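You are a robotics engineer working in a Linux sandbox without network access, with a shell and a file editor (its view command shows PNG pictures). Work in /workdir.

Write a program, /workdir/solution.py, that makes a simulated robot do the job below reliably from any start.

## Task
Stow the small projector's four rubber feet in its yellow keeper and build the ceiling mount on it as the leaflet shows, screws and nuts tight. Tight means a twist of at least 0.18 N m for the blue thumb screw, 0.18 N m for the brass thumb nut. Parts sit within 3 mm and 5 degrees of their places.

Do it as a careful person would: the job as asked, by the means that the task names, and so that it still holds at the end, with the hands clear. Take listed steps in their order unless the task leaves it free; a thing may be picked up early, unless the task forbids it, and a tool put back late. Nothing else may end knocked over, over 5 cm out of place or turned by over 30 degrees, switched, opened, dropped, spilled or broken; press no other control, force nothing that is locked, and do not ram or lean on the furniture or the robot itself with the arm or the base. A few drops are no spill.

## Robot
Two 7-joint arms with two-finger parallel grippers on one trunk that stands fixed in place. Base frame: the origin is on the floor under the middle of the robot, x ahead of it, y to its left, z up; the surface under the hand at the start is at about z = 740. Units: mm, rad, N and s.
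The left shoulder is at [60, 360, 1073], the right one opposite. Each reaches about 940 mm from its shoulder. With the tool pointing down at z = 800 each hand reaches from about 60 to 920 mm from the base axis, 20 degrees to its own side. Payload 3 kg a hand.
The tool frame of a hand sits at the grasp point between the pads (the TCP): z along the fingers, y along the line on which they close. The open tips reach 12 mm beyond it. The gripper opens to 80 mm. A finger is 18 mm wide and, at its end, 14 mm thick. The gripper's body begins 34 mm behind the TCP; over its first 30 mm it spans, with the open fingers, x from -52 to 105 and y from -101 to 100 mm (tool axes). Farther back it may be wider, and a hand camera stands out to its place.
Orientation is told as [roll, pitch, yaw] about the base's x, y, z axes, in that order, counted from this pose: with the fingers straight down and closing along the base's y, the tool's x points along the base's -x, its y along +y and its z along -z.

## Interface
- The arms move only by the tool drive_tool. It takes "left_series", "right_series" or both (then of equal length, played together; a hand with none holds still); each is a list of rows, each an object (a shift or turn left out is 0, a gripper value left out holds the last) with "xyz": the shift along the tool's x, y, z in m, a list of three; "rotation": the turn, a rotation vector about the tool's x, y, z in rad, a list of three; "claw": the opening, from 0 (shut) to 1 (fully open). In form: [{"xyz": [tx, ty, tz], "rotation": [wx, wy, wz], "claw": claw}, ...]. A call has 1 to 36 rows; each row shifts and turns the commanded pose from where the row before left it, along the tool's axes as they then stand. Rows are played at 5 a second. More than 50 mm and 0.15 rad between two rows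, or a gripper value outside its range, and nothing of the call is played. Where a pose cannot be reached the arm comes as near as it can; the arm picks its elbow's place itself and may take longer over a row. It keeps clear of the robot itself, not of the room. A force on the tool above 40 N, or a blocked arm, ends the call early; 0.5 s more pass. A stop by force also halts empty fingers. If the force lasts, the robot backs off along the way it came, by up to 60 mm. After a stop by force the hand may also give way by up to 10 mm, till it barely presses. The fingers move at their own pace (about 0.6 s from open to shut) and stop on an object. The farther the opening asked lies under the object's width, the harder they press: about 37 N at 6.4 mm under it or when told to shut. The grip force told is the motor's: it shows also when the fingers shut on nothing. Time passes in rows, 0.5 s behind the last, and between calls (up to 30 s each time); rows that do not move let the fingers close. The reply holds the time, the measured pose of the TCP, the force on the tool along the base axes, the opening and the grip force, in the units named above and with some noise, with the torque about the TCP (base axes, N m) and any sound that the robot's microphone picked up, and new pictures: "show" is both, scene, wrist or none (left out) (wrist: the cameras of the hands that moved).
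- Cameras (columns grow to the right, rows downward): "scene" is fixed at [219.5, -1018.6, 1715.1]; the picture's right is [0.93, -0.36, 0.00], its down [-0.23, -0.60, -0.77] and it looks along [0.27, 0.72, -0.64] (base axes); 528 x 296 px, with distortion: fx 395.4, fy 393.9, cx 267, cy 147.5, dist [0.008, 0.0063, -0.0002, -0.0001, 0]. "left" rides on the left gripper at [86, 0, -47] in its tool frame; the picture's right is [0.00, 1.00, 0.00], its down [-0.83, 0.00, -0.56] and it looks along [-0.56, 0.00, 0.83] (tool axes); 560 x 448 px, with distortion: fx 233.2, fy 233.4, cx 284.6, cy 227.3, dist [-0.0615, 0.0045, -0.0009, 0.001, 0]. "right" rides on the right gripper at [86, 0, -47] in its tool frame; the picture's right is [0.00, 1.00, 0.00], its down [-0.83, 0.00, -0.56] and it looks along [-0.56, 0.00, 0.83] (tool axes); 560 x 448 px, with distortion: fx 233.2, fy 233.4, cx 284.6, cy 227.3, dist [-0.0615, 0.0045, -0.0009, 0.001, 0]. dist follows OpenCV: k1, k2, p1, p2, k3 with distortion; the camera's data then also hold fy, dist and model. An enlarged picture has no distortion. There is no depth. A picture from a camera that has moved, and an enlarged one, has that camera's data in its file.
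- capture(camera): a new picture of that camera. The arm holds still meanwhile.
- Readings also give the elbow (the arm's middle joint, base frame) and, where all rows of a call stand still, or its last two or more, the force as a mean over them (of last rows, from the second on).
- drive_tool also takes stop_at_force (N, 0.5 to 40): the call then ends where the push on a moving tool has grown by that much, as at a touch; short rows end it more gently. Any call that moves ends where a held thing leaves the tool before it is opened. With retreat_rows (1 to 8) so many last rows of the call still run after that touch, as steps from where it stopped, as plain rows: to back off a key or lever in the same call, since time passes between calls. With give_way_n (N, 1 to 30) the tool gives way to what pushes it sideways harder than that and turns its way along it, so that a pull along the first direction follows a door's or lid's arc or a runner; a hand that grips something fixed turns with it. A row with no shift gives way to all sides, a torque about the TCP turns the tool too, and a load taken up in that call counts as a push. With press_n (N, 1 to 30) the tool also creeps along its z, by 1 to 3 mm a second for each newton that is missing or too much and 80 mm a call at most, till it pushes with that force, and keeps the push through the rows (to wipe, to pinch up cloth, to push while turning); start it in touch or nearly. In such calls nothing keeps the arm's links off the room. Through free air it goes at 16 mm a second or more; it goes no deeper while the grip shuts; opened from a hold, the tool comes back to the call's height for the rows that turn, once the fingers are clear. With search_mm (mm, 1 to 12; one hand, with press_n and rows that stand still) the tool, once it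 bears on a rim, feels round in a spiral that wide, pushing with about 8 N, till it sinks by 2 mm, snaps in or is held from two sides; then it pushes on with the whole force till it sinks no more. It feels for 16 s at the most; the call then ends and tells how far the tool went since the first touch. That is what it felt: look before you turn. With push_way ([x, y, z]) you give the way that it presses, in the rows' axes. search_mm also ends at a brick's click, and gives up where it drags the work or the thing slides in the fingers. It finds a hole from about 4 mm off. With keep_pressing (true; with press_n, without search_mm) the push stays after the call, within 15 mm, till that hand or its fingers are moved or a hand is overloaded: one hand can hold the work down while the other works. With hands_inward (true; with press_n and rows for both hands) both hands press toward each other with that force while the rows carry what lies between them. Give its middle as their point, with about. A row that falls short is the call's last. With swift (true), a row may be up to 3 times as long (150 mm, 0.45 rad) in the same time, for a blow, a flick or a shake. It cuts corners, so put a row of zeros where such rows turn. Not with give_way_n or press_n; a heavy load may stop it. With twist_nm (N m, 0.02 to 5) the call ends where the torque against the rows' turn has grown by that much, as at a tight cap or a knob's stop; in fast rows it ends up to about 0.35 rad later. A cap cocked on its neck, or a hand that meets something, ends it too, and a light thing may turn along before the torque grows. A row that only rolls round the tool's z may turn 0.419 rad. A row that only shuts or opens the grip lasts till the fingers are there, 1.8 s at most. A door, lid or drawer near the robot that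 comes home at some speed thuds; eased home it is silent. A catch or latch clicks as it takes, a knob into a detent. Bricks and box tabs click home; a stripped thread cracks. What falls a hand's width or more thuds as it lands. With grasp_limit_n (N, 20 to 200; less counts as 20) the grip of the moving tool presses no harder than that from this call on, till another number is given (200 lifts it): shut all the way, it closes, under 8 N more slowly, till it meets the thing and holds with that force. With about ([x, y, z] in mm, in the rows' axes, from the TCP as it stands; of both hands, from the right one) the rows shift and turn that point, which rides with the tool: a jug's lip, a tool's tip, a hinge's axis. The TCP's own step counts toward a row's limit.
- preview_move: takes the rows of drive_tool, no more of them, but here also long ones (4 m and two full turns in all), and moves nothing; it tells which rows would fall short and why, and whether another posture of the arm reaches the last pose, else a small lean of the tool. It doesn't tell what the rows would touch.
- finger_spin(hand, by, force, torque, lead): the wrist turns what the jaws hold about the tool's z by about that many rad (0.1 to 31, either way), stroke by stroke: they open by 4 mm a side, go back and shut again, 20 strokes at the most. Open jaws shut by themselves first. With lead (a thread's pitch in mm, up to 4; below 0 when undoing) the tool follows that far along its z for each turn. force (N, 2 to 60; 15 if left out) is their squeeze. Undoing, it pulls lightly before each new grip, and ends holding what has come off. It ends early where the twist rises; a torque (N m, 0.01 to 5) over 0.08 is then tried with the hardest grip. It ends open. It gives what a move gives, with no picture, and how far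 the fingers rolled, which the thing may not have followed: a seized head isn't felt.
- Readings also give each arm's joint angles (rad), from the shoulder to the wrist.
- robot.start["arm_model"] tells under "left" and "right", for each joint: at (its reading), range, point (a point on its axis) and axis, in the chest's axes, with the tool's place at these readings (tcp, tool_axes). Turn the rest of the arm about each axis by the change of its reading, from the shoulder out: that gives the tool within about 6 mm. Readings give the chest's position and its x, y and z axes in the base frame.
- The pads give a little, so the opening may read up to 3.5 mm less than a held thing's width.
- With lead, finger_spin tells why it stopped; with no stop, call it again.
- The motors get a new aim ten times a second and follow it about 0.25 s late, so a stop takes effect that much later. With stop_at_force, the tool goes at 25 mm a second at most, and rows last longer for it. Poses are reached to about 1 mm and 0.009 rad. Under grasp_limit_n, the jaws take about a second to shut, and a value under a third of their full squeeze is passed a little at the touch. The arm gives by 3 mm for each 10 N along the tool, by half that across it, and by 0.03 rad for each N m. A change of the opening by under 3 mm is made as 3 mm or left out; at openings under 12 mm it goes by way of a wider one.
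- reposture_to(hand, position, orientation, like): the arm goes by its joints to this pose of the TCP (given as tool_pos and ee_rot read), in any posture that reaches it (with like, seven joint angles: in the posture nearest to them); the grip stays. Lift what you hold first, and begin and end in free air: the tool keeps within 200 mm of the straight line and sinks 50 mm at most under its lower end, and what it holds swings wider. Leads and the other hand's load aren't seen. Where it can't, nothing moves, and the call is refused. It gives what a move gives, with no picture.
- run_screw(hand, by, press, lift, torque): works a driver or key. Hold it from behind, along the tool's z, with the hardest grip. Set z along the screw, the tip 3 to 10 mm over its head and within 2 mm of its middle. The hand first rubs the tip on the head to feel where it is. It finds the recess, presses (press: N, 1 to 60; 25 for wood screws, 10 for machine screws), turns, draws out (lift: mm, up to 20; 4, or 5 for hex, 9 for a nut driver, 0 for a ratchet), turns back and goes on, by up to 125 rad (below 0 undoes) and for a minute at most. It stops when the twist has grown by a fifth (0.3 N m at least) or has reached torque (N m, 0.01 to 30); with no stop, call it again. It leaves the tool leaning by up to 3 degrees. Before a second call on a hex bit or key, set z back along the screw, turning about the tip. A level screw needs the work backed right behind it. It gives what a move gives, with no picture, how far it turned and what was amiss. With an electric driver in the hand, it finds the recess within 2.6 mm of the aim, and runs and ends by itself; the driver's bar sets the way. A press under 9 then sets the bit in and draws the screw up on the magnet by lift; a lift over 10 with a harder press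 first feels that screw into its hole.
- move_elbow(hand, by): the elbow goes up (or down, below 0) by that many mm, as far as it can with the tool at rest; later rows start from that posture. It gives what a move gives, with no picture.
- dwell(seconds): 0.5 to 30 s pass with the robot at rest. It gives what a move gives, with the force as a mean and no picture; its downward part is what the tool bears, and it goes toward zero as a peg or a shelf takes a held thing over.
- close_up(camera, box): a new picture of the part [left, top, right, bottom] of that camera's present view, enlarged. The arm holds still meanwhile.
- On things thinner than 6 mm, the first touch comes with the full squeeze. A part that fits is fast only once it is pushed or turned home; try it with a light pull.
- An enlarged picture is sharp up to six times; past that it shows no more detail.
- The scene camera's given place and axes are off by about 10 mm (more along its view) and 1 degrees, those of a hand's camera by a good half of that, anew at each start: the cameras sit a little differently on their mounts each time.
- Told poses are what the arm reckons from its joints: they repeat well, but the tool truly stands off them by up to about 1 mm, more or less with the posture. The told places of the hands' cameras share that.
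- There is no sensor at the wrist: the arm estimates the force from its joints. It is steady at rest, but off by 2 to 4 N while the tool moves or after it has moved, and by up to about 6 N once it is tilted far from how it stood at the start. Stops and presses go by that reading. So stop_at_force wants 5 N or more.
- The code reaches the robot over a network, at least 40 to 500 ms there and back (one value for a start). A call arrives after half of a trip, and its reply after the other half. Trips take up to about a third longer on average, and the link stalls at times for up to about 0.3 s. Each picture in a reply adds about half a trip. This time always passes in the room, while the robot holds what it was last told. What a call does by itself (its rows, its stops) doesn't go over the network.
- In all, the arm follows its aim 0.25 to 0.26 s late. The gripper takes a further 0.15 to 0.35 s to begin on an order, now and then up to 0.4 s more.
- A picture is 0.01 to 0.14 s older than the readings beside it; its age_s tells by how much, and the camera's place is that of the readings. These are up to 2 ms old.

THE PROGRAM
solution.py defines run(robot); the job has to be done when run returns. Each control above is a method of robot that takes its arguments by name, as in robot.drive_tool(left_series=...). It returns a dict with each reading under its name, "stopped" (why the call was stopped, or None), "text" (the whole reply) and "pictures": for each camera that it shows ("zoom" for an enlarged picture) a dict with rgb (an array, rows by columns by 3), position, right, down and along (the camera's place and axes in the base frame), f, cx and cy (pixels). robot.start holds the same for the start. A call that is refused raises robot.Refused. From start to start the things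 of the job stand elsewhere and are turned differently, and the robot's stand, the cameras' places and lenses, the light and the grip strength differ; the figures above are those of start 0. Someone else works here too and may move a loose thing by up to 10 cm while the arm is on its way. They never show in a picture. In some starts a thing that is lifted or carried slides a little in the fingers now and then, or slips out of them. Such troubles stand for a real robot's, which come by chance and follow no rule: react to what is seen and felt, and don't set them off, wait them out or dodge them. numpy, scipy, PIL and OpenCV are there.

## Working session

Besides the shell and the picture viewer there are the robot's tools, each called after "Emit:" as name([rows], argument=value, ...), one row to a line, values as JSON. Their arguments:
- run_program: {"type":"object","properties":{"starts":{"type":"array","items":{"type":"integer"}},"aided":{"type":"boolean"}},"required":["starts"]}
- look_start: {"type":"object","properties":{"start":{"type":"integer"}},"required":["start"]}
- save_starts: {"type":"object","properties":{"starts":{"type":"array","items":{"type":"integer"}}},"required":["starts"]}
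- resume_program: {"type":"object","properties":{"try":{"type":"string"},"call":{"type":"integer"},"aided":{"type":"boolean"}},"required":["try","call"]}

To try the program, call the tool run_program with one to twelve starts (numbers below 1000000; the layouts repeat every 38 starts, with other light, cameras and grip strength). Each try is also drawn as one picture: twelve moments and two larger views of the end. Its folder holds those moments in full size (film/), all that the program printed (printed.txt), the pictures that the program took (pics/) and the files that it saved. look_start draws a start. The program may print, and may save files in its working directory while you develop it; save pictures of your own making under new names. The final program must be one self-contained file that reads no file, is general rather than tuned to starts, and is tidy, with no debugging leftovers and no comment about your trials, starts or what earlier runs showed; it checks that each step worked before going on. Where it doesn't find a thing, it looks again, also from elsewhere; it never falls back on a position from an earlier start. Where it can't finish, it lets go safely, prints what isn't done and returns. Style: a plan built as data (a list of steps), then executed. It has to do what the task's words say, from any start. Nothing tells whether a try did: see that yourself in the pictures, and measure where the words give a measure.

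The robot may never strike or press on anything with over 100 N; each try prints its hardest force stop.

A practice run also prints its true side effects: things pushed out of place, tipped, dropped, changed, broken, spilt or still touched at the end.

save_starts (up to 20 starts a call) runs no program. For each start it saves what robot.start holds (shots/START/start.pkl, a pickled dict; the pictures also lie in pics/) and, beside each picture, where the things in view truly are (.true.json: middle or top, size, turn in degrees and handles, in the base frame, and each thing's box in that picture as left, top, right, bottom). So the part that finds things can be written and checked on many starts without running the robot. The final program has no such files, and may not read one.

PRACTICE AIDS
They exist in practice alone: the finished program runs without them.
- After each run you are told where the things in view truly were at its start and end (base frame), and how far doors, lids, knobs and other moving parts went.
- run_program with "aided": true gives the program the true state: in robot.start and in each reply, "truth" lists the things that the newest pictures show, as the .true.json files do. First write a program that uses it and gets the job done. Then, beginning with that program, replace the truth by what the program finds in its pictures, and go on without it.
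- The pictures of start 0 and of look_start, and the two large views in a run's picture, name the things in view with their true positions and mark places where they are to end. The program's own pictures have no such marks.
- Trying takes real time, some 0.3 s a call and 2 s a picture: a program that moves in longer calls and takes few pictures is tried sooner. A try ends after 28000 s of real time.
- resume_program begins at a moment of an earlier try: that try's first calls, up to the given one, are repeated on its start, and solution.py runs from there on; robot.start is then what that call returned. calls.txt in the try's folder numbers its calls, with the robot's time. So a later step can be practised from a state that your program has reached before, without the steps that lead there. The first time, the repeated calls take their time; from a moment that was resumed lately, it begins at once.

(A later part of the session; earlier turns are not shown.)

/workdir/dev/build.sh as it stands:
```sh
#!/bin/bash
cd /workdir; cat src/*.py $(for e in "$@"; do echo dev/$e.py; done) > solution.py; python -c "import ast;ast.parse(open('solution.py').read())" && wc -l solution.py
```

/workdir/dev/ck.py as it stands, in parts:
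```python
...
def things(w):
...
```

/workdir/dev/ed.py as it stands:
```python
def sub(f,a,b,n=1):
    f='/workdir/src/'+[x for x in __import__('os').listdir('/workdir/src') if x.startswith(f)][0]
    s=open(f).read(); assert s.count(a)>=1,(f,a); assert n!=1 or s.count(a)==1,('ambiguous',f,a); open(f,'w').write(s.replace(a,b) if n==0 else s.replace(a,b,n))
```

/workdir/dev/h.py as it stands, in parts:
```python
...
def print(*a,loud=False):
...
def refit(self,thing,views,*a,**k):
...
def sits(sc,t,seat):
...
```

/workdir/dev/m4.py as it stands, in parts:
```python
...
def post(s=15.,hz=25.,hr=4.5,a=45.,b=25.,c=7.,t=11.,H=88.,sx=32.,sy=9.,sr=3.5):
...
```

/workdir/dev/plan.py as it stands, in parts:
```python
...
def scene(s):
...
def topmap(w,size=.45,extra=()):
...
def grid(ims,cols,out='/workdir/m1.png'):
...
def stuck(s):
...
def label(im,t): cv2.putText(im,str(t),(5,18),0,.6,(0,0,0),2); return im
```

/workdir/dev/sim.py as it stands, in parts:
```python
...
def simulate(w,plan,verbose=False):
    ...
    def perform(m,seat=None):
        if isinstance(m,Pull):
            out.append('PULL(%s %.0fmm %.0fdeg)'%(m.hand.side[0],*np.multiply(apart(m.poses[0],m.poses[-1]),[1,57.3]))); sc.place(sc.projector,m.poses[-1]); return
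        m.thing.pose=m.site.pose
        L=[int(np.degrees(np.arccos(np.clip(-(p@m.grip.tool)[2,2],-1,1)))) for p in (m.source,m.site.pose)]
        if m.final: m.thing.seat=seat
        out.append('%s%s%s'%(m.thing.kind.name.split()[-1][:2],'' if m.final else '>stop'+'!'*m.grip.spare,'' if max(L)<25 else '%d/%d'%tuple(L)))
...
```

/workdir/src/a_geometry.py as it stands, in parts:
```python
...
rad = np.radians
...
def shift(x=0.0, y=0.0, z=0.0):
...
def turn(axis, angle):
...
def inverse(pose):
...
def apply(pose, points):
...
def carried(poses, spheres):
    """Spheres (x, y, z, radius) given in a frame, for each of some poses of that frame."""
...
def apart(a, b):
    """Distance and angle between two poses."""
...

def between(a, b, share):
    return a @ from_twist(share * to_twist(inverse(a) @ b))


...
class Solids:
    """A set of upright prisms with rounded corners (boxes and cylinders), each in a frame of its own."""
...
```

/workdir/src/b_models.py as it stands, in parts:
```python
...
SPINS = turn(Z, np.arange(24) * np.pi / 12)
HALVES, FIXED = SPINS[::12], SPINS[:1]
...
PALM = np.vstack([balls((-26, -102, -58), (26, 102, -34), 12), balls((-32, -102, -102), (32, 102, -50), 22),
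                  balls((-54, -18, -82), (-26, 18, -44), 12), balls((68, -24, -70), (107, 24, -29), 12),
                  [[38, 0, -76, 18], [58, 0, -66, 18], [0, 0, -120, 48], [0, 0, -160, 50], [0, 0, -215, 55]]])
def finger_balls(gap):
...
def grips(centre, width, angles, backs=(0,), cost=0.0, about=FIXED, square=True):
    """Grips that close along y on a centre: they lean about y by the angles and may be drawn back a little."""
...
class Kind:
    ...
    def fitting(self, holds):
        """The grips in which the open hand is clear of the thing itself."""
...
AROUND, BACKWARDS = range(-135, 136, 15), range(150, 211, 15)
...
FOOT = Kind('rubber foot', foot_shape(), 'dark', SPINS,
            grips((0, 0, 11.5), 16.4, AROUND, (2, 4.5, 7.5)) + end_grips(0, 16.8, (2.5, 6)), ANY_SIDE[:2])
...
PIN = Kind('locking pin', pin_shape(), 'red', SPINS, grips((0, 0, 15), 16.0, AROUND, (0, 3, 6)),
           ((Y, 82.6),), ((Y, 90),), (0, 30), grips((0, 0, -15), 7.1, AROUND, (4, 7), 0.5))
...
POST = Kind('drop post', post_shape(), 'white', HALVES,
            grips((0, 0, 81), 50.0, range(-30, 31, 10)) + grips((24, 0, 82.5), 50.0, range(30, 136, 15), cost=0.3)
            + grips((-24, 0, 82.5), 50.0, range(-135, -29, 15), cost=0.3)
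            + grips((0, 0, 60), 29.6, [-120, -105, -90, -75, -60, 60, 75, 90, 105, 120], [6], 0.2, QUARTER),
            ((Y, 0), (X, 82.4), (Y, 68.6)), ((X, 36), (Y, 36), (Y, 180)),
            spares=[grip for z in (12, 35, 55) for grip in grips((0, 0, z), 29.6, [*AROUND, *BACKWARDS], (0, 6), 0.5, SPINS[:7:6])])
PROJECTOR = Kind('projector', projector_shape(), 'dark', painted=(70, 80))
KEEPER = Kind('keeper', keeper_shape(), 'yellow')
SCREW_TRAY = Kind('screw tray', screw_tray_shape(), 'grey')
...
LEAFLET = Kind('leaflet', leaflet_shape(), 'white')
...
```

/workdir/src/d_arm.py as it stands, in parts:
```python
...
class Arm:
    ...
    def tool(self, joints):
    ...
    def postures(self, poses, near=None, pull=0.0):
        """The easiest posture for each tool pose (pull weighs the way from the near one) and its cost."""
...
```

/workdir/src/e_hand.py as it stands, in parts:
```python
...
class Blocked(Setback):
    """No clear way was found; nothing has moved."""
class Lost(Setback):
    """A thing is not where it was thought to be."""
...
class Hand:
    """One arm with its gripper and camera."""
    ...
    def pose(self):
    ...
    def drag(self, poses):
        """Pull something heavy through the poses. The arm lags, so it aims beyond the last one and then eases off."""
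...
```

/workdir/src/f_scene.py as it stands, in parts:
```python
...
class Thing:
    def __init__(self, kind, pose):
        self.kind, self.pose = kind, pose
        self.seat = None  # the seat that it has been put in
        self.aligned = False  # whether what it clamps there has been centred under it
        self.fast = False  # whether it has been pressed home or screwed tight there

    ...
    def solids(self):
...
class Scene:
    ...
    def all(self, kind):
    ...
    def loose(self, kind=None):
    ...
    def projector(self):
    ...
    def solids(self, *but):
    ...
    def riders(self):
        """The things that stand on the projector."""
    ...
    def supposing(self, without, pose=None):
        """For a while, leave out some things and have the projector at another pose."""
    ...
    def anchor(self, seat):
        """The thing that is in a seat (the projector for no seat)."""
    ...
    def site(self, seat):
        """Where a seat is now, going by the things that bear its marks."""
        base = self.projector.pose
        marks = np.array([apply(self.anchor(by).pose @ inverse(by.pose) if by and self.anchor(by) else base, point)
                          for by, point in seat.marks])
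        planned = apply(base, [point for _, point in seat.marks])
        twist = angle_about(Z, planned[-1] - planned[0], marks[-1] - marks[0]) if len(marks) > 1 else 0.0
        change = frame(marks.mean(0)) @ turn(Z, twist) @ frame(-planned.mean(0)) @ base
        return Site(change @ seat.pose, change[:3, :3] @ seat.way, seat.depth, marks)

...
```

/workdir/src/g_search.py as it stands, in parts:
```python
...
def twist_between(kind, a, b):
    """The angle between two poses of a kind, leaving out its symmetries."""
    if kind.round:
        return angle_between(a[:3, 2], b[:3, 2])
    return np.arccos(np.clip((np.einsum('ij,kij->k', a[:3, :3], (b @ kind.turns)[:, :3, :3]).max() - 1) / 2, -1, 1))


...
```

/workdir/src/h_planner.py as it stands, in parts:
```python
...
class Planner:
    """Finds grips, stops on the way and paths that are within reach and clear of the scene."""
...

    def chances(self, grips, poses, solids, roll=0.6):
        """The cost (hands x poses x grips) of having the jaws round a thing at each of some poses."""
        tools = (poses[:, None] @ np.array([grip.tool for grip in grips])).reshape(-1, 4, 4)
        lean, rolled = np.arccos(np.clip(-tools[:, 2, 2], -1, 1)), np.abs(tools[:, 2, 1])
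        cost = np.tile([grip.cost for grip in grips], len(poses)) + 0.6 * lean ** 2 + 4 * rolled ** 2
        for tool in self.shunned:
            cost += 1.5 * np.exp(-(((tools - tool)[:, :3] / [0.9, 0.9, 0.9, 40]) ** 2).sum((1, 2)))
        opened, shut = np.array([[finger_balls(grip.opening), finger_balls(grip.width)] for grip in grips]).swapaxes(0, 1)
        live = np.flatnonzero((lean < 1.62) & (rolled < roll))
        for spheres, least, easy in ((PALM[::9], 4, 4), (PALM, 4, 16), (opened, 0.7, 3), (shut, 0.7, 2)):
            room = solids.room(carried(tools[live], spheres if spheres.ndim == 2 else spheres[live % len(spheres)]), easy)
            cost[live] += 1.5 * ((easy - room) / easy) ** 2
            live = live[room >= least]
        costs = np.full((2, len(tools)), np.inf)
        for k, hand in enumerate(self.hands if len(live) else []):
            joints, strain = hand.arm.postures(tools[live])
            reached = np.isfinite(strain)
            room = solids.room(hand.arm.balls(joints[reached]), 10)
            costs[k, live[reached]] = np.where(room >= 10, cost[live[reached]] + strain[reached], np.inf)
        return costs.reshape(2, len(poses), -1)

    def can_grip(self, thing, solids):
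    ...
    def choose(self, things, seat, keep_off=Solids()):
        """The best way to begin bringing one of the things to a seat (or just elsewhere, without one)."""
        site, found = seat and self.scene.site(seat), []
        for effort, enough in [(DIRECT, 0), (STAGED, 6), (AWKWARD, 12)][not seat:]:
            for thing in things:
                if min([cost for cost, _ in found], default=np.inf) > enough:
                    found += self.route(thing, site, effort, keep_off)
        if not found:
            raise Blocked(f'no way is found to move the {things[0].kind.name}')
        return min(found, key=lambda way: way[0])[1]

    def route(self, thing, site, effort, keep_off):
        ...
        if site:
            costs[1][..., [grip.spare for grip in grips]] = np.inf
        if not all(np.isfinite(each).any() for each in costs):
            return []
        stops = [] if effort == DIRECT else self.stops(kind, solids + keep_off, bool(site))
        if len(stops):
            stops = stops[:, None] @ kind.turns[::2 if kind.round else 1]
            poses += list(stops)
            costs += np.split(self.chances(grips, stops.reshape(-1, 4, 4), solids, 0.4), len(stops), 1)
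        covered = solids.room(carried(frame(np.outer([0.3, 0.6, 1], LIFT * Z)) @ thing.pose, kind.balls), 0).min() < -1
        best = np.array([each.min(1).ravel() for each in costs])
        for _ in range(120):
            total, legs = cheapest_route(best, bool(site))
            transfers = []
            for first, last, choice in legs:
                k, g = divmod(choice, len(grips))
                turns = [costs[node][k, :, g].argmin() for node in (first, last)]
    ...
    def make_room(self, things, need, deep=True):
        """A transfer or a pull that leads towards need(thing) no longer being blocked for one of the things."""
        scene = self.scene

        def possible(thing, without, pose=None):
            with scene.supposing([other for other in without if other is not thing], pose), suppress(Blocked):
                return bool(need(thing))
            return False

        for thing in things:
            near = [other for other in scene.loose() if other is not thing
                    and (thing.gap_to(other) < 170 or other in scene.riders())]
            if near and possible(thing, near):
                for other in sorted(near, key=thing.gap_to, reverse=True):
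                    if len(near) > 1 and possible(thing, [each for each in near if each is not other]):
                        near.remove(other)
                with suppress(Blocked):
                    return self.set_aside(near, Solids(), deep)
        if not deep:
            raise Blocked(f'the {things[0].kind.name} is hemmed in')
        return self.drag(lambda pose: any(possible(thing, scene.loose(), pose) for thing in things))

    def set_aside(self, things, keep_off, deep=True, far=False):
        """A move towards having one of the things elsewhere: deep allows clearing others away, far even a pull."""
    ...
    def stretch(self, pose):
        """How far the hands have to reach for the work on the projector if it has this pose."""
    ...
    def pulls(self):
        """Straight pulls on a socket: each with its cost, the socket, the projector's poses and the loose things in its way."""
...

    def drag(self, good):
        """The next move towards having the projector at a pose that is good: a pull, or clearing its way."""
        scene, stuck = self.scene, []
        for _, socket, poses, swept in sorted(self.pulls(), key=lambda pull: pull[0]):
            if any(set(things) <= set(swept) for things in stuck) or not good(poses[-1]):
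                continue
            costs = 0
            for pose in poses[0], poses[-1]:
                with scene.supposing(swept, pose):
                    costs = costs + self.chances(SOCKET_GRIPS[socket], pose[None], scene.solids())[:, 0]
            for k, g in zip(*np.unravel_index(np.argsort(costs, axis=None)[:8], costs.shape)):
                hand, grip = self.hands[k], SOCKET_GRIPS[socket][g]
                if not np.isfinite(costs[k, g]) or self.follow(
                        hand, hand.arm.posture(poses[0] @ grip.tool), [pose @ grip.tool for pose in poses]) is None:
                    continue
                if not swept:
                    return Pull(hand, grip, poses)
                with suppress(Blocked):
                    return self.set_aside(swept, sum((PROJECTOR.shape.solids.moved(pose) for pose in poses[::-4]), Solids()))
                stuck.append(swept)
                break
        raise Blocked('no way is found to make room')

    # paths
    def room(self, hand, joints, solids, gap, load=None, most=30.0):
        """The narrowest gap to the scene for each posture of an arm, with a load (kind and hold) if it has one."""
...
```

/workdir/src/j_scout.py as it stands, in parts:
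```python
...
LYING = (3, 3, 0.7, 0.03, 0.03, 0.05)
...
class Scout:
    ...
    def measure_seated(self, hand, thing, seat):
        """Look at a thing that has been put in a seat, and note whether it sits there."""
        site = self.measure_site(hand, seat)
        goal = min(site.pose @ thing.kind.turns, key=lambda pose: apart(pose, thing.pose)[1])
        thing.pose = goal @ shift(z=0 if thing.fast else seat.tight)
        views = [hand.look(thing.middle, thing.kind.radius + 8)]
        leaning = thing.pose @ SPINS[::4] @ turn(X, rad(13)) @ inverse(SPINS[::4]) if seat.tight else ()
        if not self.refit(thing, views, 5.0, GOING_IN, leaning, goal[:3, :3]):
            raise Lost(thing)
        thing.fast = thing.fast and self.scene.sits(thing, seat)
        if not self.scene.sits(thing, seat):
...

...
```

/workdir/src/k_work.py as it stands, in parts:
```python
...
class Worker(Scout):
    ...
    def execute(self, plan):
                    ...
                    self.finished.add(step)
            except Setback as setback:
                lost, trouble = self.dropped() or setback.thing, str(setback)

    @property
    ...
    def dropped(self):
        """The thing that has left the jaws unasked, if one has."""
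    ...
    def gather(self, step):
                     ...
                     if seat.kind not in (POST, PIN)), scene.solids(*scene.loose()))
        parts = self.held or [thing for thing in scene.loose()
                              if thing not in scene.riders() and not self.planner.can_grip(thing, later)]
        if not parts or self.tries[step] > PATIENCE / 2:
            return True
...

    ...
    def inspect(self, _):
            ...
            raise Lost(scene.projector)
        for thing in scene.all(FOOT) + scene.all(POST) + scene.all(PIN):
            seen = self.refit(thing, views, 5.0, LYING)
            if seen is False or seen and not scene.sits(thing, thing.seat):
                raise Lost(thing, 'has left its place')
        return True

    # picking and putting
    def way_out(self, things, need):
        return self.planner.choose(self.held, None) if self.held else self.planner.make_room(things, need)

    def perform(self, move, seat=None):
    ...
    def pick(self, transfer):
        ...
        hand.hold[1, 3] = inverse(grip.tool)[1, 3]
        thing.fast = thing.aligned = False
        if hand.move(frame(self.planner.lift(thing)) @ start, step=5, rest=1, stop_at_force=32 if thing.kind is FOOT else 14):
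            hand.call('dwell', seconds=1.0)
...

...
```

```bash
cd /workdir && cat > dev/t.py <<'E'
exec(open('/workdir/dev/ed.py').read())
sub('a','''def between(a, b, share):''','''def closest(poses, pose):
    """The one of some poses that is turned most like another."""
    return poses[(poses[:, :3, :3] * pose[:3, :3]).sum((1, 2)).argmax()]


def between(a, b, share):''')
sub('g','''    return np.arccos(np.clip((np.einsum('ij,kij->k', a[:3, :3], (b @ kind.turns)[:, :3, :3]).max() - 1) / 2, -1, 1))
''','''    return apart(a, closest(b @ kind.turns, a))[1]
''')
sub('f','''        marks = np.array([apply(self.anchor(by).pose @ inverse(by.pose) if by and self.anchor(by) else base, point)
                          for by, point in seat.marks])
''','''        marks = np.array([apply(closest(self.anchor(by).pose @ by.kind.turns @ inverse(by.pose), base)
                                if by and self.anchor(by) else base, point) for by, point in seat.marks])
''')
sub('j','''        goal = min(site.pose @ thing.kind.turns, key=lambda pose: apart(pose, thing.pose)[1])
''','''        goal = site.pose
''')
sub('k','''        for thing in scene.all(FOOT) + scene.all(POST) + scene.all(PIN):
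            seen = self.refit(thing, views, 5.0, LYING)
            if seen is False or seen and not scene.sits(thing, thing.seat):
''','''        for thing in scene.all(FOOT) + scene.all(POST) + scene.all(PIN):
            seen = self.refit(thing, views, 5.0, LYING)
            if seen is False or seen and not scene.sits(thing, thing.seat):
                if thing.kind is POST:  # it cannot go back in past the pin
                    scene.all(PIN)[0].seat = None
''')
sub('k','''        return self.planner.choose(self.held, None) if self.held else self.planner.make_room(things, need)
''','''        """A move that may end a blockage; where there is none, a loose thing is looked at anew."""
        if self.held:
            return self.planner.choose(self.held, None)
        try:
            return self.planner.make_room(things, need)
        except Blocked:
            if things[0].seat:
                raise
            raise Lost(things[0], 'cannot be got at') from None
''')
sub('k','''            except Setback as setback:
                lost, trouble = self.dropped() or setback.thing, str(setback)
''','''            except Setback as setback:
                lost, trouble = self.dropped() or setback.thing, str(setback)
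''')
E
python dev/t.py; (python dev/sim.py 1 13 0 4 5 9 11 > dev/o1.txt 2>&1 &) ; python dev/sim.py 32 12 15 16 21 24 31 > dev/o2.txt 2>&1; sleep 20; cat dev/o1.txt dev/o2.txt | sed 's/ fo fo fo fo//; s/ sp sp sp sp//'
```

```text
1 stretch 702  16s sp sp sp30/29 sp>stop! sp ar ar sc29/59 sc14/75 sc6/90 sc>stop sc45/45 di30/29 nu nu43/45 po pi28/29
13 stretch 777  44s>stop!35/32 sp>stop29/59 sp ar ar sc45/45 sc29/59 sc14/75 FAIL place thumb screw 4 in its socket: the thumb screw cannot be got at
0 stretch 771  10s30/29 ar ar sc29/59 sc0/90 sc19/90 sc44/45 di nu nu>stop5/45 nu29/29 po pi30/29
4 stretch 771  10s ar ar sc15/75 sc29/59 sc>stop sc45/45 sc>stop sc45/45 di39/40 nu nu po pi43/45
5 stretch 764  30s PULL(l 19mm 2deg) PULL(l 20mm 0deg) PULL(l 20mm 0deg) PULL(l 20mm 0deg) PULL(l 20mm 0deg) PULL(l 20mm 0deg) PULL(l 20mm 0deg) PULL(l 20mm 0deg) PULL(l 20mm 0deg) PULL(l 20mm 0deg) LOOP None
9 stretch 784  9s ar ar sc30/59 sc16/59 sc29/59 sc32/29 di nu nu po30/29 pi28/29
11 stretch 826  14s sc>stop PULL(l 60mm 0deg) ar ar sc29/59 sc45/45 sc2/90 sc>stop! sc45/45 di nu nu>stop nu45/45 po7/90 pi44/45
32 stretch 830  48s PULL(l 28mm 17deg) PULL(l 20mm 0deg)>stop! sp>stop29/60 sp ar ar sc30/59 sc30/59 sc44/45 sc>stop! sc45/45 di30/30 nu nu FAIL place the drop post in the clevis: the drop post cannot be got at
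12 stretch 875  18s PULL(r 58mm 5deg) sp>stop44/45 nu>stop!48/47 PULL(l 80mm 0deg) ar ar sc30/59 sc44/44 sc18/90 sc>stop!15/27 sc45/44 di30/29 nu nu po>stop!31/31 po48/19 pi>stop pi22/30
15 stretch 746  23s sp>stop! PULL(l 40mm 0deg) ar ar sc45/45 sc3/89 sc>stop! sc29/60 sc>stop! sc45/44 di nu nu po>stop50/51 po38/30 pi45/45
16 stretch 595  12s sp sp30/30 sp sp ar ar sc30/59 sc3/89 sc29/60 sc>stop sc29/60 di nu nu po>stop!54/44 po7/89 pi44/45
21 stretch 836  9s sc>stop29/29 PULL(l 69mm 13deg)31/29 ar ar sc29/59 sc30/59 sc29/59 sc30/59 di nu nu po pi29/29
24 stretch 704  18s sp sp sp>stop!23/68 sp sp>stop! sp ar ar sc30/59 sc2/90 sc>stop sc45/45 sc>stop! sc45/45 di nu nu28/29 po pi45/45
31 stretch 756  9s ar ar sc3/90 sc14/75 sc>stop sc45/45 sc>stop! sc45/45 di30/29 nu nu po5/29 pi30/29
```

```bash
cd /workdir && cat > dev/t.py <<'E'
exec(open('/workdir/dev/ed.py').read())
sub('h','''        for thing in things:
            near = [other for other in scene.loose() if other is not thing''','''        movable = scene.loose()
        for thing in things:
            near = [other for other in scene.loose() if other is not thing''')
sub('h','''                    return self.set_aside(near, Solids(), deep)
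        if not deep:
            raise Blocked(f'the {things[0].kind.name} is hemmed in')
        return self.drag(lambda pose: any(possible(thing, scene.loose(), pose) for thing in things))
''','''                    return self.set_aside(near, Solids(), deep)
                movable = [other for other in movable if other not in near]
        if not deep or any(possible(thing, movable) for thing in things):
            raise Blocked(f'the {things[0].kind.name} is hemmed in')
        return self.drag(lambda pose: any(possible(thing, movable, pose) for thing in things))
''')
E
python dev/t.py; python dev/sim.py 5 | sed 's/ fo fo fo fo//; s/ sp sp sp sp//'; cat > dev/t.py <<'E'
exec(open('/workdir/dev/plan.py').read())
grid([label(topmap(f(s)[0],.5),s) for f,s in ((scene,5),(stuck,13),(stuck,32))],3)
E
python dev/t.py
```

```text
5 stretch 764  34s PULL(l 19mm 2deg) PULL(l 20mm 0deg) PULL(l 20mm 0deg) PULL(l 20mm 0deg) PULL(l 20mm 0deg) PULL(l 20mm 0deg) PULL(l 20mm 0deg) PULL(l 20mm 0deg) PULL(l 20mm 0deg) PULL(l 20mm 0deg) LOOP None
```

View /workdir/m1.png

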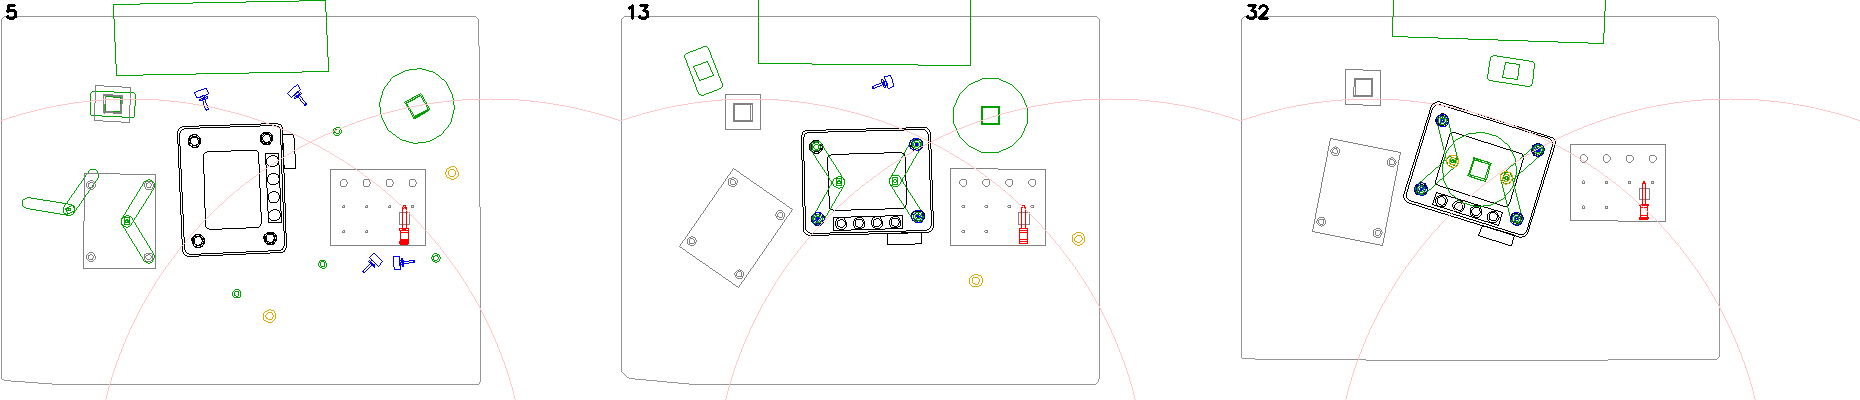

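```bash
cd /workdir && cat > dev/t.py <<'E'
exec(open('/workdir/dev/sim.py').read().split("if __name__")[0])
w,plan=scene(5); w.n=5; sc=w.scene; pl=w.planner
_d=Planner.drag
def drag(self,good):
    r=_d(self,good); print('drag from',[f.name for f in __import__('traceback').extract_stack()][-5:-1],r.poses[0][:3,3],r.poses[-1][:3,3],pl.stretch(r.poses[0]),pl.stretch(r.poses[-1])); return r
Planner.drag=drag
print(simulate(w,plan[:11]+plan[-1:]))
E
python dev/t.py 2>&1 | cut -c1-250 | head -8
```

```text
drag from ['simulate', 'gather', 'set_aside', 'make_room'] [671.68 156.19 739.72] [657.39 168.77 739.71] 764.15309614429 745.3014008079147
drag from ['simulate', 'gather', 'set_aside', 'make_room'] [657.39 168.77 739.71] [641.18 157.05 739.71] 745.3014008079147 734.4682288219186
drag from ['simulate', 'gather', 'set_aside', 'make_room'] [641.18 157.05 739.71] [657.39 168.77 739.71] 734.4682288219186 745.3014008079147
drag from ['simulate', 'gather', 'set_aside', 'make_room'] [657.39 168.77 739.71] [641.18 157.05 739.71] 745.3014008079147 734.4682288219186
drag from ['simulate', 'gather', 'set_aside', 'make_room'] [641.18 157.05 739.71] [657.39 168.77 739.71] 734.4682288219186 745.3014008079147
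drag from ['simulate', 'gather', 'set_aside', 'make_room'] [657.39 168.77 739.71] [641.18 157.05 739.71] 745.3014008079147 734.4682288219186
drag from ['simulate', 'gather', 'set_aside', 'make_room'] [641.18 157.05 739.71] [657.39 168.77 739.71] 734.4682288219186 745.3014008079147
drag from ['simulate', 'gather', 'set_aside', 'make_room'] [657.39 168.77 739.71] [641.18 157.05 739.71] 745.3014008079147 734.4682288219186
```

```bash
cd /workdir && cat > dev/t.py <<'E'
exec(open('/workdir/dev/ed.py').read())
sub('h','''    def drag(self, good):
        """The next move towards having the projector at a pose that is good: a pull, or clearing its way."""
''','''    def drag(self, good):
        """The next move towards having the projector at a pose that is good, if need be by a zigzag of pulls."""
        start = self.scene.projector.pose
        with suppress(Blocked):
            return self.drag_once(good)
        if any(good(shift(-back) @ start) for back in (70, 140)):
            for gain in (50, 30, 12):
                with suppress(Blocked):
                    return self.drag_once(lambda pose: pose[0, 3] < start[0, 3] - gain)
        raise Blocked('no way is found to make room')

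    def drag_once(self, good):
        """A pull that leaves the projector at a pose that is good, or a move that clears the way for it."""
''')
sub('h','''                stuck.append(swept)
                break
        raise Blocked('no way is found to make room')
''','''                stuck.append(swept)
                break
        raise Blocked('no single pull will do')
''')
sub('f','''        self.aligned = False''','''        self.remote = False  # whether it has to be fetched before the assembly is in the way
        self.aligned = False''')
sub('k','''        parts = self.held or [thing for thing in scene.loose()
                              if thing not in scene.riders() and not self.planner.can_grip(thing, later)]
''','''        for thing in scene.loose():
            thing.remote = thing.remote or not (thing in scene.riders() or self.planner.can_grip(thing, later))
        parts = self.held or [thing for thing in scene.loose() if thing.remote]
''')
sub('k','''        thing.fast = thing.aligned = False
''','''        thing.remote = thing.aligned = thing.fast = False
''')
E
python dev/t.py; sed -i 's/        m.thing.pose=m.site.pose$/        m.thing.pose=m.site.pose; m.thing.remote=False/' dev/sim.py; (python dev/sim.py 13 5 > dev/o1.txt 2>&1 &) ; python dev/sim.py 32 > dev/o2.txt 2>&1; sleep 45; cat dev/o1.txt dev/o2.txt | sed 's/ fo fo fo fo//; s/ sp sp sp sp//'
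```

```text
13 stretch 777  65s PULL(l 19mm 2deg) sp>stop!38/37 PULL(l 40mm 14deg) sc>stop! sp sp sp30/29 sp>stop29/60 sp ar ar sc45/44 sc29/59 sc45/44 sc14/74 di nu nu po30/29 pi28/30
5 stretch 764  16s PULL(l 19mm 2deg) sc>stop!41/37 PULL(l 20mm 0deg) sc>stop! ar ar sc29/59 sc45/45 sc14/74 sc4/89 di nu nu po pi44/44
32 stretch 830  74s PULL(l 28mm 17deg) PULL(l 20mm 0deg) sp>stop!>stop29/60 sp ar ar sc30/59 sc30/59 sc44/45 sc>stop! sc45/45 di30/30 nu nu FAIL place the drop post in the clevis: the drop post cannot be got at
```

```bash
cd /workdir && cat > dev/t.py <<'E'
exec(open('/workdir/dev/plan.py').read())
w,plan=stuck(32); sc=w.scene; pl=w.planner; post=sc.all(POST)[0]; print(post.pose.round(2), sc.all(LEAFLET)[0].pose[:3,3])
for t in sc.things:
    if t.seat and t.kind is not FOOT: pass
sc.things=[t for t in sc.things if not t.seat]
for back in (0,70,140,250):
    with sc.supposing([],shift(-back)@sc.projector.pose):
        S=sc.solids(post); r=[pl.chances(g,post.pose@POST.turns,S) for g in (POST.grips,POST.spares)]; print(back,[(x.min().round(1),np.isfinite(x).sum()) for x in r])
        if back==250:
            G=POST.spares; 
            for i in np.argsort(r[1].min((0,1)))[:5]:
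                k,v=np.unravel_index(r[1][:,:,i].argmin(),(2,2)); T=post.pose@POST.turns[v]@G[i].tool; print(r[1][k,v,i],T[:3,3],T[:3,2],T[:3,0],G[i].width)
E
python dev/t.py
```

```text
[[  0.15  -0.99  -0.   909.23]
 [  0.99   0.15   0.    78.39]
 [  0.    -0.     1.   739.49]
 [  0.     0.     0.     1.  ]] [970.86 105.11 739.84]
0 [(np.float64(inf), np.int64(0)), (np.float64(inf), np.int64(0))]
70 [(np.float64(inf), np.int64(0)), (np.float64(inf), np.int64(0))]
140 [(np.float64(inf), np.int64(0)), (np.float64(inf), np.int64(0))]
250 [(np.float64(5.5), np.int64(1)), (np.float64(6.5), np.int64(10))]
6.486806119040695 [900.49  79.72 798.74] [ 0.99 -0.15 -0.04] [ 0.04 -0.01  1.  ] 29.6
6.976205992240928 [899.01  79.94 796.35] [ 0.98 -0.15 -0.12] [ 0.12 -0.02  0.99] 29.6
7.026124824565261 [899.04  79.94 798.5 ] [ 0.99 -0.15 -0.02] [ 0.02 -0.    1.  ] 29.6
7.029089434285721 [899.37  79.89 795.58] [ 0.99 -0.15 -0.06] [ 0.06 -0.01  1.  ] 29.6
7.718249578269004 [899.29  79.9  794.24] [ 0.98 -0.15 -0.16] [ 0.16 -0.03  0.99] 29.6
```

```bash
cd /workdir && cat > dev/t.py <<'E'
exec(open('/workdir/dev/ed.py').read())
sub('b','''            spares=[grip for z in (12, 35, 55) for grip in grips((0, 0, z), 29.6, [*AROUND, *BACKWARDS], (0, 6), 0.5, SPINS[:7:6])])
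''','''            spares=[grip for z in (12, 35, 55) for grip in grips((0, 0, z), 29.6, [*AROUND, *BACKWARDS], (0, 6), 0.5, SPINS[:7:6])]
            + grips((0, 0, 82.5), 51.0, range(-24, 25, 8), about=turn(X, rad([-29, -23, -15, 15, 23, 29]))))
''')
sub('h','solids, 0.4), len(stops), 1)','solids, 0.5), len(stops), 1)')
E
python dev/t.py; python dev/sim.py 32 | sed 's/ fo fo fo fo//; s/ sp sp sp sp//'
```

```text
32 stretch 830  48s PULL(l 28mm 17deg) PULL(l 20mm 0deg) sp>stop!>stop29/60 sp ar ar sc30/59 sc30/59 sc44/45 sc>stop! sc45/45 di30/30 nu nu FAIL place the drop post in the clevis: the drop post cannot be got at
```

```bash
cd /workdir && cat > dev/t.py <<'E'
exec(open('/workdir/dev/plan.py').read())
w,plan=stuck(32); sc=w.scene; pl=w.planner; post=sc.all(POST)[0]; print(sc.projector.pose[:3,3])
sc.things=[t for t in sc.things if not t.seat]
G=grips((0, 0, 82.5), 51.0, range(-24, 25, 8), about=turn(X, rad([-35,-29, -23, -15, 15, 23, 29,35])))
print(len(G),len(POST.fitting(G)),sum(g.width==51 for g in POST.spares))
S=sc.solids(post)
for g in G:
    T=post.pose@g.tool
    if T[0,2]>0.3 and abs(T[1,2])<.3:
        for H in HALVES:
            T2=T@H; q,c=w.hands[0].arm.postures(T2[None]); print(T2[:3,2],'palm %.1f'%S.room(carried(T2[None],PALM),30)[0],'self',POST.shape.solids.room(carried(g.tool[None],np.vstack([PALM,finger_balls(56)])),9),c,q[0,3].round(2))
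E
python dev/t.py
```

```text
[712.01 141.89 738.99]
56 56 168
[ 0.59  0.19 -0.79] palm -11.8 self [3.74] [inf] 1.8
[ 0.59  0.19 -0.79] palm -11.8 self [3.74] [inf] 1.8
[ 0.58  0.05 -0.81] palm -12.6 self [4.07] [inf] 1.8
[ 0.58  0.05 -0.81] palm -12.6 self [4.07] [inf] 1.8
[ 0.57 -0.09 -0.82] palm -12.8 self [4.46] [4.21] 0.69
[ 0.57 -0.09 -0.82] palm -12.8 self [4.46] [3.56] 0.7
[ 0.54 -0.22 -0.81] palm -12.4 self [4.07] [2.96] 0.74
[ 0.54 -0.22 -0.81] palm -12.4 self [4.07] [2.69] 0.74
[ 0.5   0.2  -0.84] palm -6.9 self [3.47] [inf] 1.8
[ 0.5   0.2  -0.84] palm -6.9 self [3.47] [inf] 1.8
[ 0.5   0.06 -0.87] palm -7.4 self [3.51] [inf] 1.8
[ 0.5   0.06 -0.87] palm -7.4 self [3.51] [inf] 1.8
[ 0.48 -0.07 -0.87] palm -8.6 self [3.61] [inf] 1.8
[ 0.48 -0.07 -0.87] palm -8.6 self [3.61] [inf] 1.8
[ 0.45 -0.21 -0.87] palm -9.2 self [3.51] [inf] 1.8
[ 0.45 -0.21 -0.87] palm -9.2 self [3.51] [inf] 1.8
[ 0.41  0.22 -0.88] palm 1.0 self [2.84] [inf] 1.8
[ 0.41  0.22 -0.88] palm 1.0 self [2.84] [inf] 1.8
[ 0.4   0.08 -0.91] palm 2.1 self [2.84] [inf] 1.8
[ 0.4   0.08 -0.91] palm 2.1 self [2.84] [inf] 1.8
[ 0.39 -0.06 -0.92] palm 1.4 self [2.87] [inf] 1.8
[ 0.39 -0.06 -0.92] palm 1.4 self [2.87] [inf] 1.8
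[ 0.36 -0.2  -0.91] palm -0.8 self [2.84] [inf] 1.8
[ 0.36 -0.2  -0.91] palm -0.8 self [2.84] [inf] 1.8
```

```bash
cd /workdir && cat > dev/t.py <<'E'
exec(open('/workdir/dev/ed.py').read())
sub('b','rad([-29, -23, -15, 15, 23, 29])','rad([-35, -29, -22, -14, 14, 22, 29, 35])')
sub('h','solids, 0.5), len(stops), 1)','solids, 0.4 if kind.round else 0.7), len(stops), 1)')
sub('h','solids, roll=0.6):','solids, roll=0.7):')
E
python dev/t.py; python dev/sim.py 32 | sed 's/ fo fo fo fo//; s/ sp sp sp sp//'; bash dev/build.sh h; cp -r src bak/c9a
```

```text
32 stretch 830  29s PULL(l 28mm 17deg) PULL(l 20mm 0deg) sp>stop! PULL(l 33mm 7deg) po>stop!35/70 sp sp sp>stop15/90 sp sp>stop44/44 sp ar ar sc30/59 sc30/59 sc44/45 sc>stop! sc45/45 di30/30 nu nu30/29 po38/29 pi29/30
2657 solution.py
```

Emit:
run_program(starts=[2,3,6,7])

```text
start 2: the program ran to its end; ended at 1818 s after 1347 calls; force stops 0; side effects: none; picture: runs/035_start2/film.png
truly, at the start (base frame, mm): small projector middle [668.0, 21.0, 787.0], turned -94.0 degrees; rubber foot middle [614.0, 125.0, 838.0], turned -94.0 degrees; rubber foot middle [758.0, 114.0, 838.0], turned -94.0 degrees; rubber foot middle [600.0, -75.0, 838.0], turned -94.0 degrees; rubber foot middle [744.0, -85.0, 838.0], turned -94.0 degrees; white spacer middle [441.0, -194.0, 749.0], turned -45.0 degrees; white spacer middle [591.0, -364.0, 749.0], turned 92.0 degrees; white spacer middle [506.0, 104.0, 749.0], turned -54.0 degrees; white spacer middle [724.0, -348.0, 749.0], turned 104.0 degrees; mount arm middle [550.0, 343.0, 754.0], turned -59.0 degrees; mount arm middle [577.0, 237.0, 764.0], turned -79.0 degrees; mount disc middle [777.0, -229.0, 764.0], turned -89.0 degrees; drop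 post middle [896.0, 359.0, 784.0], turned -69.0 degrees; red locking pin middle [551.0, -287.0, 764.0], turned -90.0 degrees; blue thumb screw middle [493.0, -139.0, 753.0], turned 71.0 degrees; blue thumb screw middle [456.0, -40.0, 753.0], turned -130.0 degrees
truly, at the end (base frame, mm): small projector middle [665.0, 20.0, 787.0], turned -95.0 degrees; rubber foot middle [598.0, 80.0, 831.0], turned -65.0 degrees; rubber foot middle [595.0, 44.0, 831.0], turned -79.0 degrees; rubber foot middle [592.0, 8.0, 831.0], turned -139.0 degrees; rubber foot middle [589.0, -28.0, 831.0], turned -125.0 degrees; white spacer middle [596.0, -74.0, 838.0], turned 139.0 degrees; white spacer middle [612.0, 125.0, 838.0], turned -79.0 degrees; white spacer middle [739.0, -87.0, 838.0], turned 143.0 degrees; mount arm middle [682.0, 98.0, 846.0], turned 86.0 degrees; mount arm middle [669.0, -59.0, 846.0], turned -95.0 degrees; mount disc middle [675.0, 20.0, 872.0], turned -95.0 degrees; drop post middle [675.0, 20.0, 895.0], turned -95.0 degrees; red locking pin middle [664.0, 21.0, 878.0], turned -96.0 degrees; blue thumb screw middle [612.0, 125.0, 846.0], turned 15.0 degrees; blue thumb screw middle [755.0, 113.0, 846.0], turned 13.0 degrees; blue thumb screw middle [739.0, -86.0, 846.0], turned -101.0 degrees
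DONE t 1818 cpu 88 |  (0 events)

start 3: the program ran to its end; ended at 1733 s after 1296 calls; force stops 1, the hardest at 61 N; side effects: none; picture: runs/035_start3/film.png
truly, at the start (base frame, mm): small projector middle [603.0, 91.0, 787.0], turned -94.0 degrees; rubber foot middle [549.0, 195.0, 838.0], turned -94.0 degrees; rubber foot middle [693.0, 185.0, 838.0], turned -94.0 degrees; rubber foot middle [535.0, -4.0, 838.0], turned -94.0 degrees; rubber foot middle [678.0, -15.0, 838.0], turned -94.0 degrees; white spacer middle [804.0, -55.0, 749.0], turned 74.0 degrees; white spacer middle [784.0, 87.0, 749.0], turned -13.0 degrees; white spacer middle [497.0, -326.0, 749.0], turned 82.0 degrees; white spacer middle [336.0, -178.0, 749.0], turned -87.0 degrees; mount arm middle [643.0, 454.0, 754.0], turned 62.0 degrees; mount arm middle [606.0, 322.0, 764.0], turned -94.0 degrees; mount disc middle [770.0, -170.0, 764.0], turned -90.0 degrees; drop post middle [845.0, 375.0, 784.0], turned 178.0 degrees; red locking pin middle [551.0, -237.0, 764.0], turned -90.0 degrees; blue thumb screw middle [523.0, -339.0, 753.0], turned 52.0 degrees; blue thumb screw middle [793.0, 36.0, 753.0], turned 84.0 degrees
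truly, at the end (base frame, mm): small projector middle [598.0, 93.0, 787.0], turned -96.0 degrees; rubber foot middle [529.0, 118.0, 831.0], turned -81.0 degrees; rubber foot middle [532.0, 154.0, 831.0], turned -81.0 degrees; rubber foot middle [525.0, 82.0, 831.0], turned -66.0 degrees; rubber foot middle [521.0, 47.0, 831.0], turned -66.0 degrees; white spacer middle [690.0, 184.0, 838.0], turned 96.0 degrees; white spacer middle [547.0, 198.0, 838.0], turned 136.0 degrees; white spacer middle [669.0, -15.0, 838.0], turned 154.0 degrees; white spacer middle [526.0, 0.0, 838.0], turned -74.0 degrees; mount arm middle [617.0, 170.0, 846.0], turned 84.0 degrees; mount arm middle [600.0, 15.0, 846.0], turned -96.0 degrees; mount disc middle [609.0, 93.0, 872.0], turned -96.0 degrees; drop post middle [609.0, 93.0, 895.0], turned 84.0 degrees; red locking pin middle [598.0, 95.0, 878.0], turned -98.0 degrees; blue thumb screw middle [526.0, 0.0, 846.0], turned 35.0 degrees; blue thumb screw middle [690.0, 184.0, 846.0], turned -15.0 degrees
DONE t 1732 cpu 84 | 17:thumb screw is not seen where it should be (1 events)

start 6: the program ran to its end; ended at 1895 s after 1359 calls; force stops 0; side effects: none; picture: runs/035_start6/film.png
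truly, at the start (base frame, mm): small projector middle [633.0, 39.0, 787.0], turned -89.0 degrees; rubber foot middle [570.0, 139.0, 838.0], turned -89.0 degrees; rubber foot middle [714.0, 140.0, 838.0], turned -89.0 degrees; rubber foot middle [573.0, -61.0, 838.0], turned -89.0 degrees; rubber foot middle [717.0, -60.0, 838.0], turned -89.0 degrees; white spacer middle [815.0, 43.0, 749.0], turned 131.0 degrees; white spacer middle [361.0, -173.0, 749.0], turned -102.0 degrees; white spacer middle [644.0, -396.0, 749.0], turned 130.0 degrees; white spacer middle [821.0, -88.0, 749.0], turned -54.0 degrees; mount arm middle [546.0, 333.0, 761.0], turned 101.0 degrees; mount arm middle [600.0, 248.0, 764.0], turned -88.0 degrees; mount disc middle [770.0, -220.0, 764.0], turned -90.0 degrees; drop post middle [886.0, 228.0, 784.0], turned -63.0 degrees; red locking pin middle [551.0, -287.0, 764.0], turned -90.0 degrees; blue thumb screw middle [802.0, -39.0, 753.0], turned -27.0 degrees; blue thumb screw middle [706.0, -263.0, 752.0], turned -171.0 degrees
truly, at the end (base frame, mm): small projector middle [614.0, 15.0, 787.0], turned -88.0 degrees; rubber foot middle [542.0, 29.0, 831.0], turned -61.0 degrees; rubber foot middle [540.0, 65.0, 831.0], turned -58.0 degrees; rubber foot middle [544.0, -6.0, 831.0], turned -118.0 degrees; rubber foot middle [545.0, -42.0, 831.0], turned -117.0 degrees; white spacer middle [548.0, 113.0, 838.0], turned -160.0 degrees; white spacer middle [558.0, -87.0, 838.0], turned -42.0 degrees; white spacer middle [701.0, -81.0, 838.0], turned 178.0 degrees; white spacer middle [692.0, 118.0, 838.0], turned -49.0 degrees; mount arm middle [622.0, 93.0, 846.0], turned 92.0 degrees; mount arm middle [629.0, -62.0, 846.0], turned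 -88.0 degrees; mount disc middle [627.0, 16.0, 872.0], turned -87.0 degrees; drop post middle [627.0, 16.0, 895.0], turned -87.0 degrees; red locking pin middle [616.0, 16.0, 878.0], turned -88.0 degrees; blue thumb screw middle [701.0, -82.0, 846.0], turned -150.0 degrees; blue thumb screw middle [693.0, 118.0, 846.0], turned -142.0 degrees
DONE t 1895 cpu 104 | pull | 10:spacer was not between jaws as planned | pull | 25:thumb screw could not be turned (4 events)

start 7: the program ran to its end; ended at 686 s after 460 calls; force stops 0; side effects: none; picture: runs/035_start7/film.png
truly, at the start (base frame, mm): small projector middle [709.0, -22.0, 787.0], turned -88.0 degrees; rubber foot middle [644.0, 76.0, 838.0], turned -88.0 degrees; rubber foot middle [788.0, 81.0, 838.0], turned -88.0 degrees; rubber foot middle [652.0, -124.0, 838.0], turned -88.0 degrees; rubber foot middle [796.0, -118.0, 838.0], turned -88.0 degrees; white spacer middle [700.0, -282.0, 757.0], turned -164.0 degrees; white spacer middle [882.0, -124.0, 749.0], turned 100.0 degrees; white spacer middle [878.0, -72.0, 749.0], turned -50.0 degrees; white spacer middle [537.0, -86.0, 749.0], turned -147.0 degrees; mount arm middle [681.0, 354.0, 754.0], turned 52.0 degrees; mount arm middle [540.0, 194.0, 756.0], turned -82.0 degrees; mount disc middle [818.0, -292.0, 764.0], turned -90.0 degrees; drop post middle [814.0, 325.0, 784.0], turned 78.0 degrees; red locking pin middle [601.0, -337.0, 764.0], turned -90.0 degrees; blue thumb screw middle [719.0, -196.0, 761.0], turned -12.0 degrees; blue thumb screw middle [537.0, -141.0, 753.0], turned -147.0 degrees
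truly, at the end (base frame, mm): small projector middle [660.0, 0.0, 787.0], turned -82.0 degrees; rubber foot middle [582.0, 44.0, 830.0], turned -53.0 degrees; rubber foot middle [596.0, -63.0, 831.0], turned -68.0 degrees; rubber foot middle [587.0, 8.0, 831.0], turned -97.0 degrees; rubber foot middle [591.0, -27.0, 831.0], turned -101.0 degrees; white spacer middle [755.0, -89.0, 838.0], turned 142.0 degrees; white spacer middle [937.0, -202.0, 749.0], turned 103.0 degrees; white spacer middle [612.0, -107.0, 838.0], turned 161.0 degrees; white spacer middle [330.0, -30.0, 749.0], turned 169.0 degrees; mount arm middle [681.0, 354.0, 754.0], turned 52.0 degrees; mount arm middle [540.0, 194.0, 756.0], turned -82.0 degrees; mount disc middle [818.0, -292.0, 764.0], turned -90.0 degrees; drop post middle [814.0, 325.0, 784.0], turned 78.0 degrees; red locking pin middle [601.0, -337.0, 764.0], turned -90.0 degrees; blue thumb screw middle [719.0, -196.0, 761.0], turned -13.0 degrees; blue thumb screw middle [537.0, -141.0, 753.0], turned -147.0 degrees
ENOUGH at 13 t 686 cpu 126 | pull | pull | 10:spacer was not between jaws as planned | pull | 13:right arm finds no clear path | 13:right arm finds no clear path | 13:right arm finds no clear path | 13:right arm finds no clear path (16 events)
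```

```bash
cd /workdir
cat dev/log.sh; for s in 2 3 6; do grep -h "strokes\|arm offset\|STOP:\|REFUSED\|SETBACK" runs/035_start$s/log.txt | sed -E 's/^(   strokes [0-9]+) .*( [^ ]+ [^ ]+ [^ ]+ [^ ]+) \[.*/\1\2/' | cut -c1-170; echo; done
```

```text
#!/bin/bash
# log.sh RUN_DIR_PREFIX FROMSTEP [lines] : compact log
f=$(ls -d /workdir/runs/$1*|head -1)/log.txt
sed -n "/STEP $2 /,\$p" $f | uniq | awk '/REFUSED/{if(r++>0)next} !/REFUSED/{r=0} {print}' | sed 's/thumb //; s/mount //; s/  */ /g; s/\[ /[/g; s/ ok sup//; s/stopped: stopped in/stop/; s/; the com\]/]/' | cut -c1-${W:-200} | head -${3:-80}
   arm offset 0.88
   arm offset 0.66
   arm offset 0.16
   arm offset 1.02
   strokes 23 4/-7 24/-10 *40/19 *30/-7
   strokes 23 *7/13 22/7 *23/10 *24/15
   strokes 23 *0/0 31/0 *28/15 *31/-21
   strokes 23 5/3 26/14 *29/7 *32/9
   [961 drive_tool STOP: stopped in row 8 (right hand): it sank and bears again, or is held from two sides; the commanded pose is now the measured one] [ 0.9 -0.3 -1.9]
   strokes 34 30/7 *9/3 *18/-4 *12/-3
   strokes 44 29/-31 *13/6 *18/-14 *9/-13
   strokes 8 17/1 *12/-10 *17/0 *13/-16
   REFUSED after 1303 reposture_to was refused: it found no way there; nothing moved left [-0.14  0.49  0.46  1.77  0.68  0.92 -1.83] -> [ 1.06  0.71  0.05  1.08 -0.54  1
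   REFUSED after 1304 reposture_to was refused: it found no way there; nothing moved left [-0.15  0.38  0.47  1.7   0.66  1.07 -1.71] -> [ 1.06  0.71  0.05  1.08 -0.54  1

   [148 drive_tool STOP: stopped in row 8 (left hand): the force on the tool passed its limit at 61 N (the readings are from after the stop); the commanded pose is now th
 SETBACK sb1 call 417: the thumb screw is not seen where it should be @ place>pick>sight
   arm offset 0.26
   arm offset 0.14
   arm offset 0.23
   arm offset 1.46
   strokes 23 9/-1 50/-8 *39/9 *50/2
   strokes 22 2/-4 30/6 *37/-5 *48/-1
   strokes 23 *12/13 78/8 *65/8 *75/-2
   strokes 23 11/21 64/17 *48/0 *45/2
   strokes 34 15/5 22/7 *25/7 *34/16
   strokes 33 *5/-5 19/2 *32/0 *29/1

 SETBACK sb1 call 319: the spacer was not between the jaws as planned @ gather>pick>grasp
   arm offset 0.32
   arm offset 0.54
   arm offset 0.24
   arm offset 0.42
   strokes 21 -11/-14 -2/-7 11/-5 *38/-4
 SETBACK sb2 call 741: the thumb screw could not be turned @ tighten>screw_down>roll
   strokes 3 *48/-5 *40/-3 *45/14 [0.8 0.3 0.2]
   strokes 23 *6/-8 30/-1 *40/4 *40/7
   strokes 23 6/0 26/-1 *43/10 *41/3
   strokes 3 51/8 *38/20 *49/7 [ 0.5  0.3 -0.3]
   strokes 22 -3/7 30/-4 *43/0 *36/12
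   [1073 drive_tool STOP: stopped in row 8 (right hand): it sank and bears again, or is held from two sides; the commanded pose is now the measured one] [ 1.7 -0.9  0.9]
   strokes 33 16/20 30/1 *24/4 *30/3
   strokes 33 26/13 *25/9 *22/6 *30/-5
```

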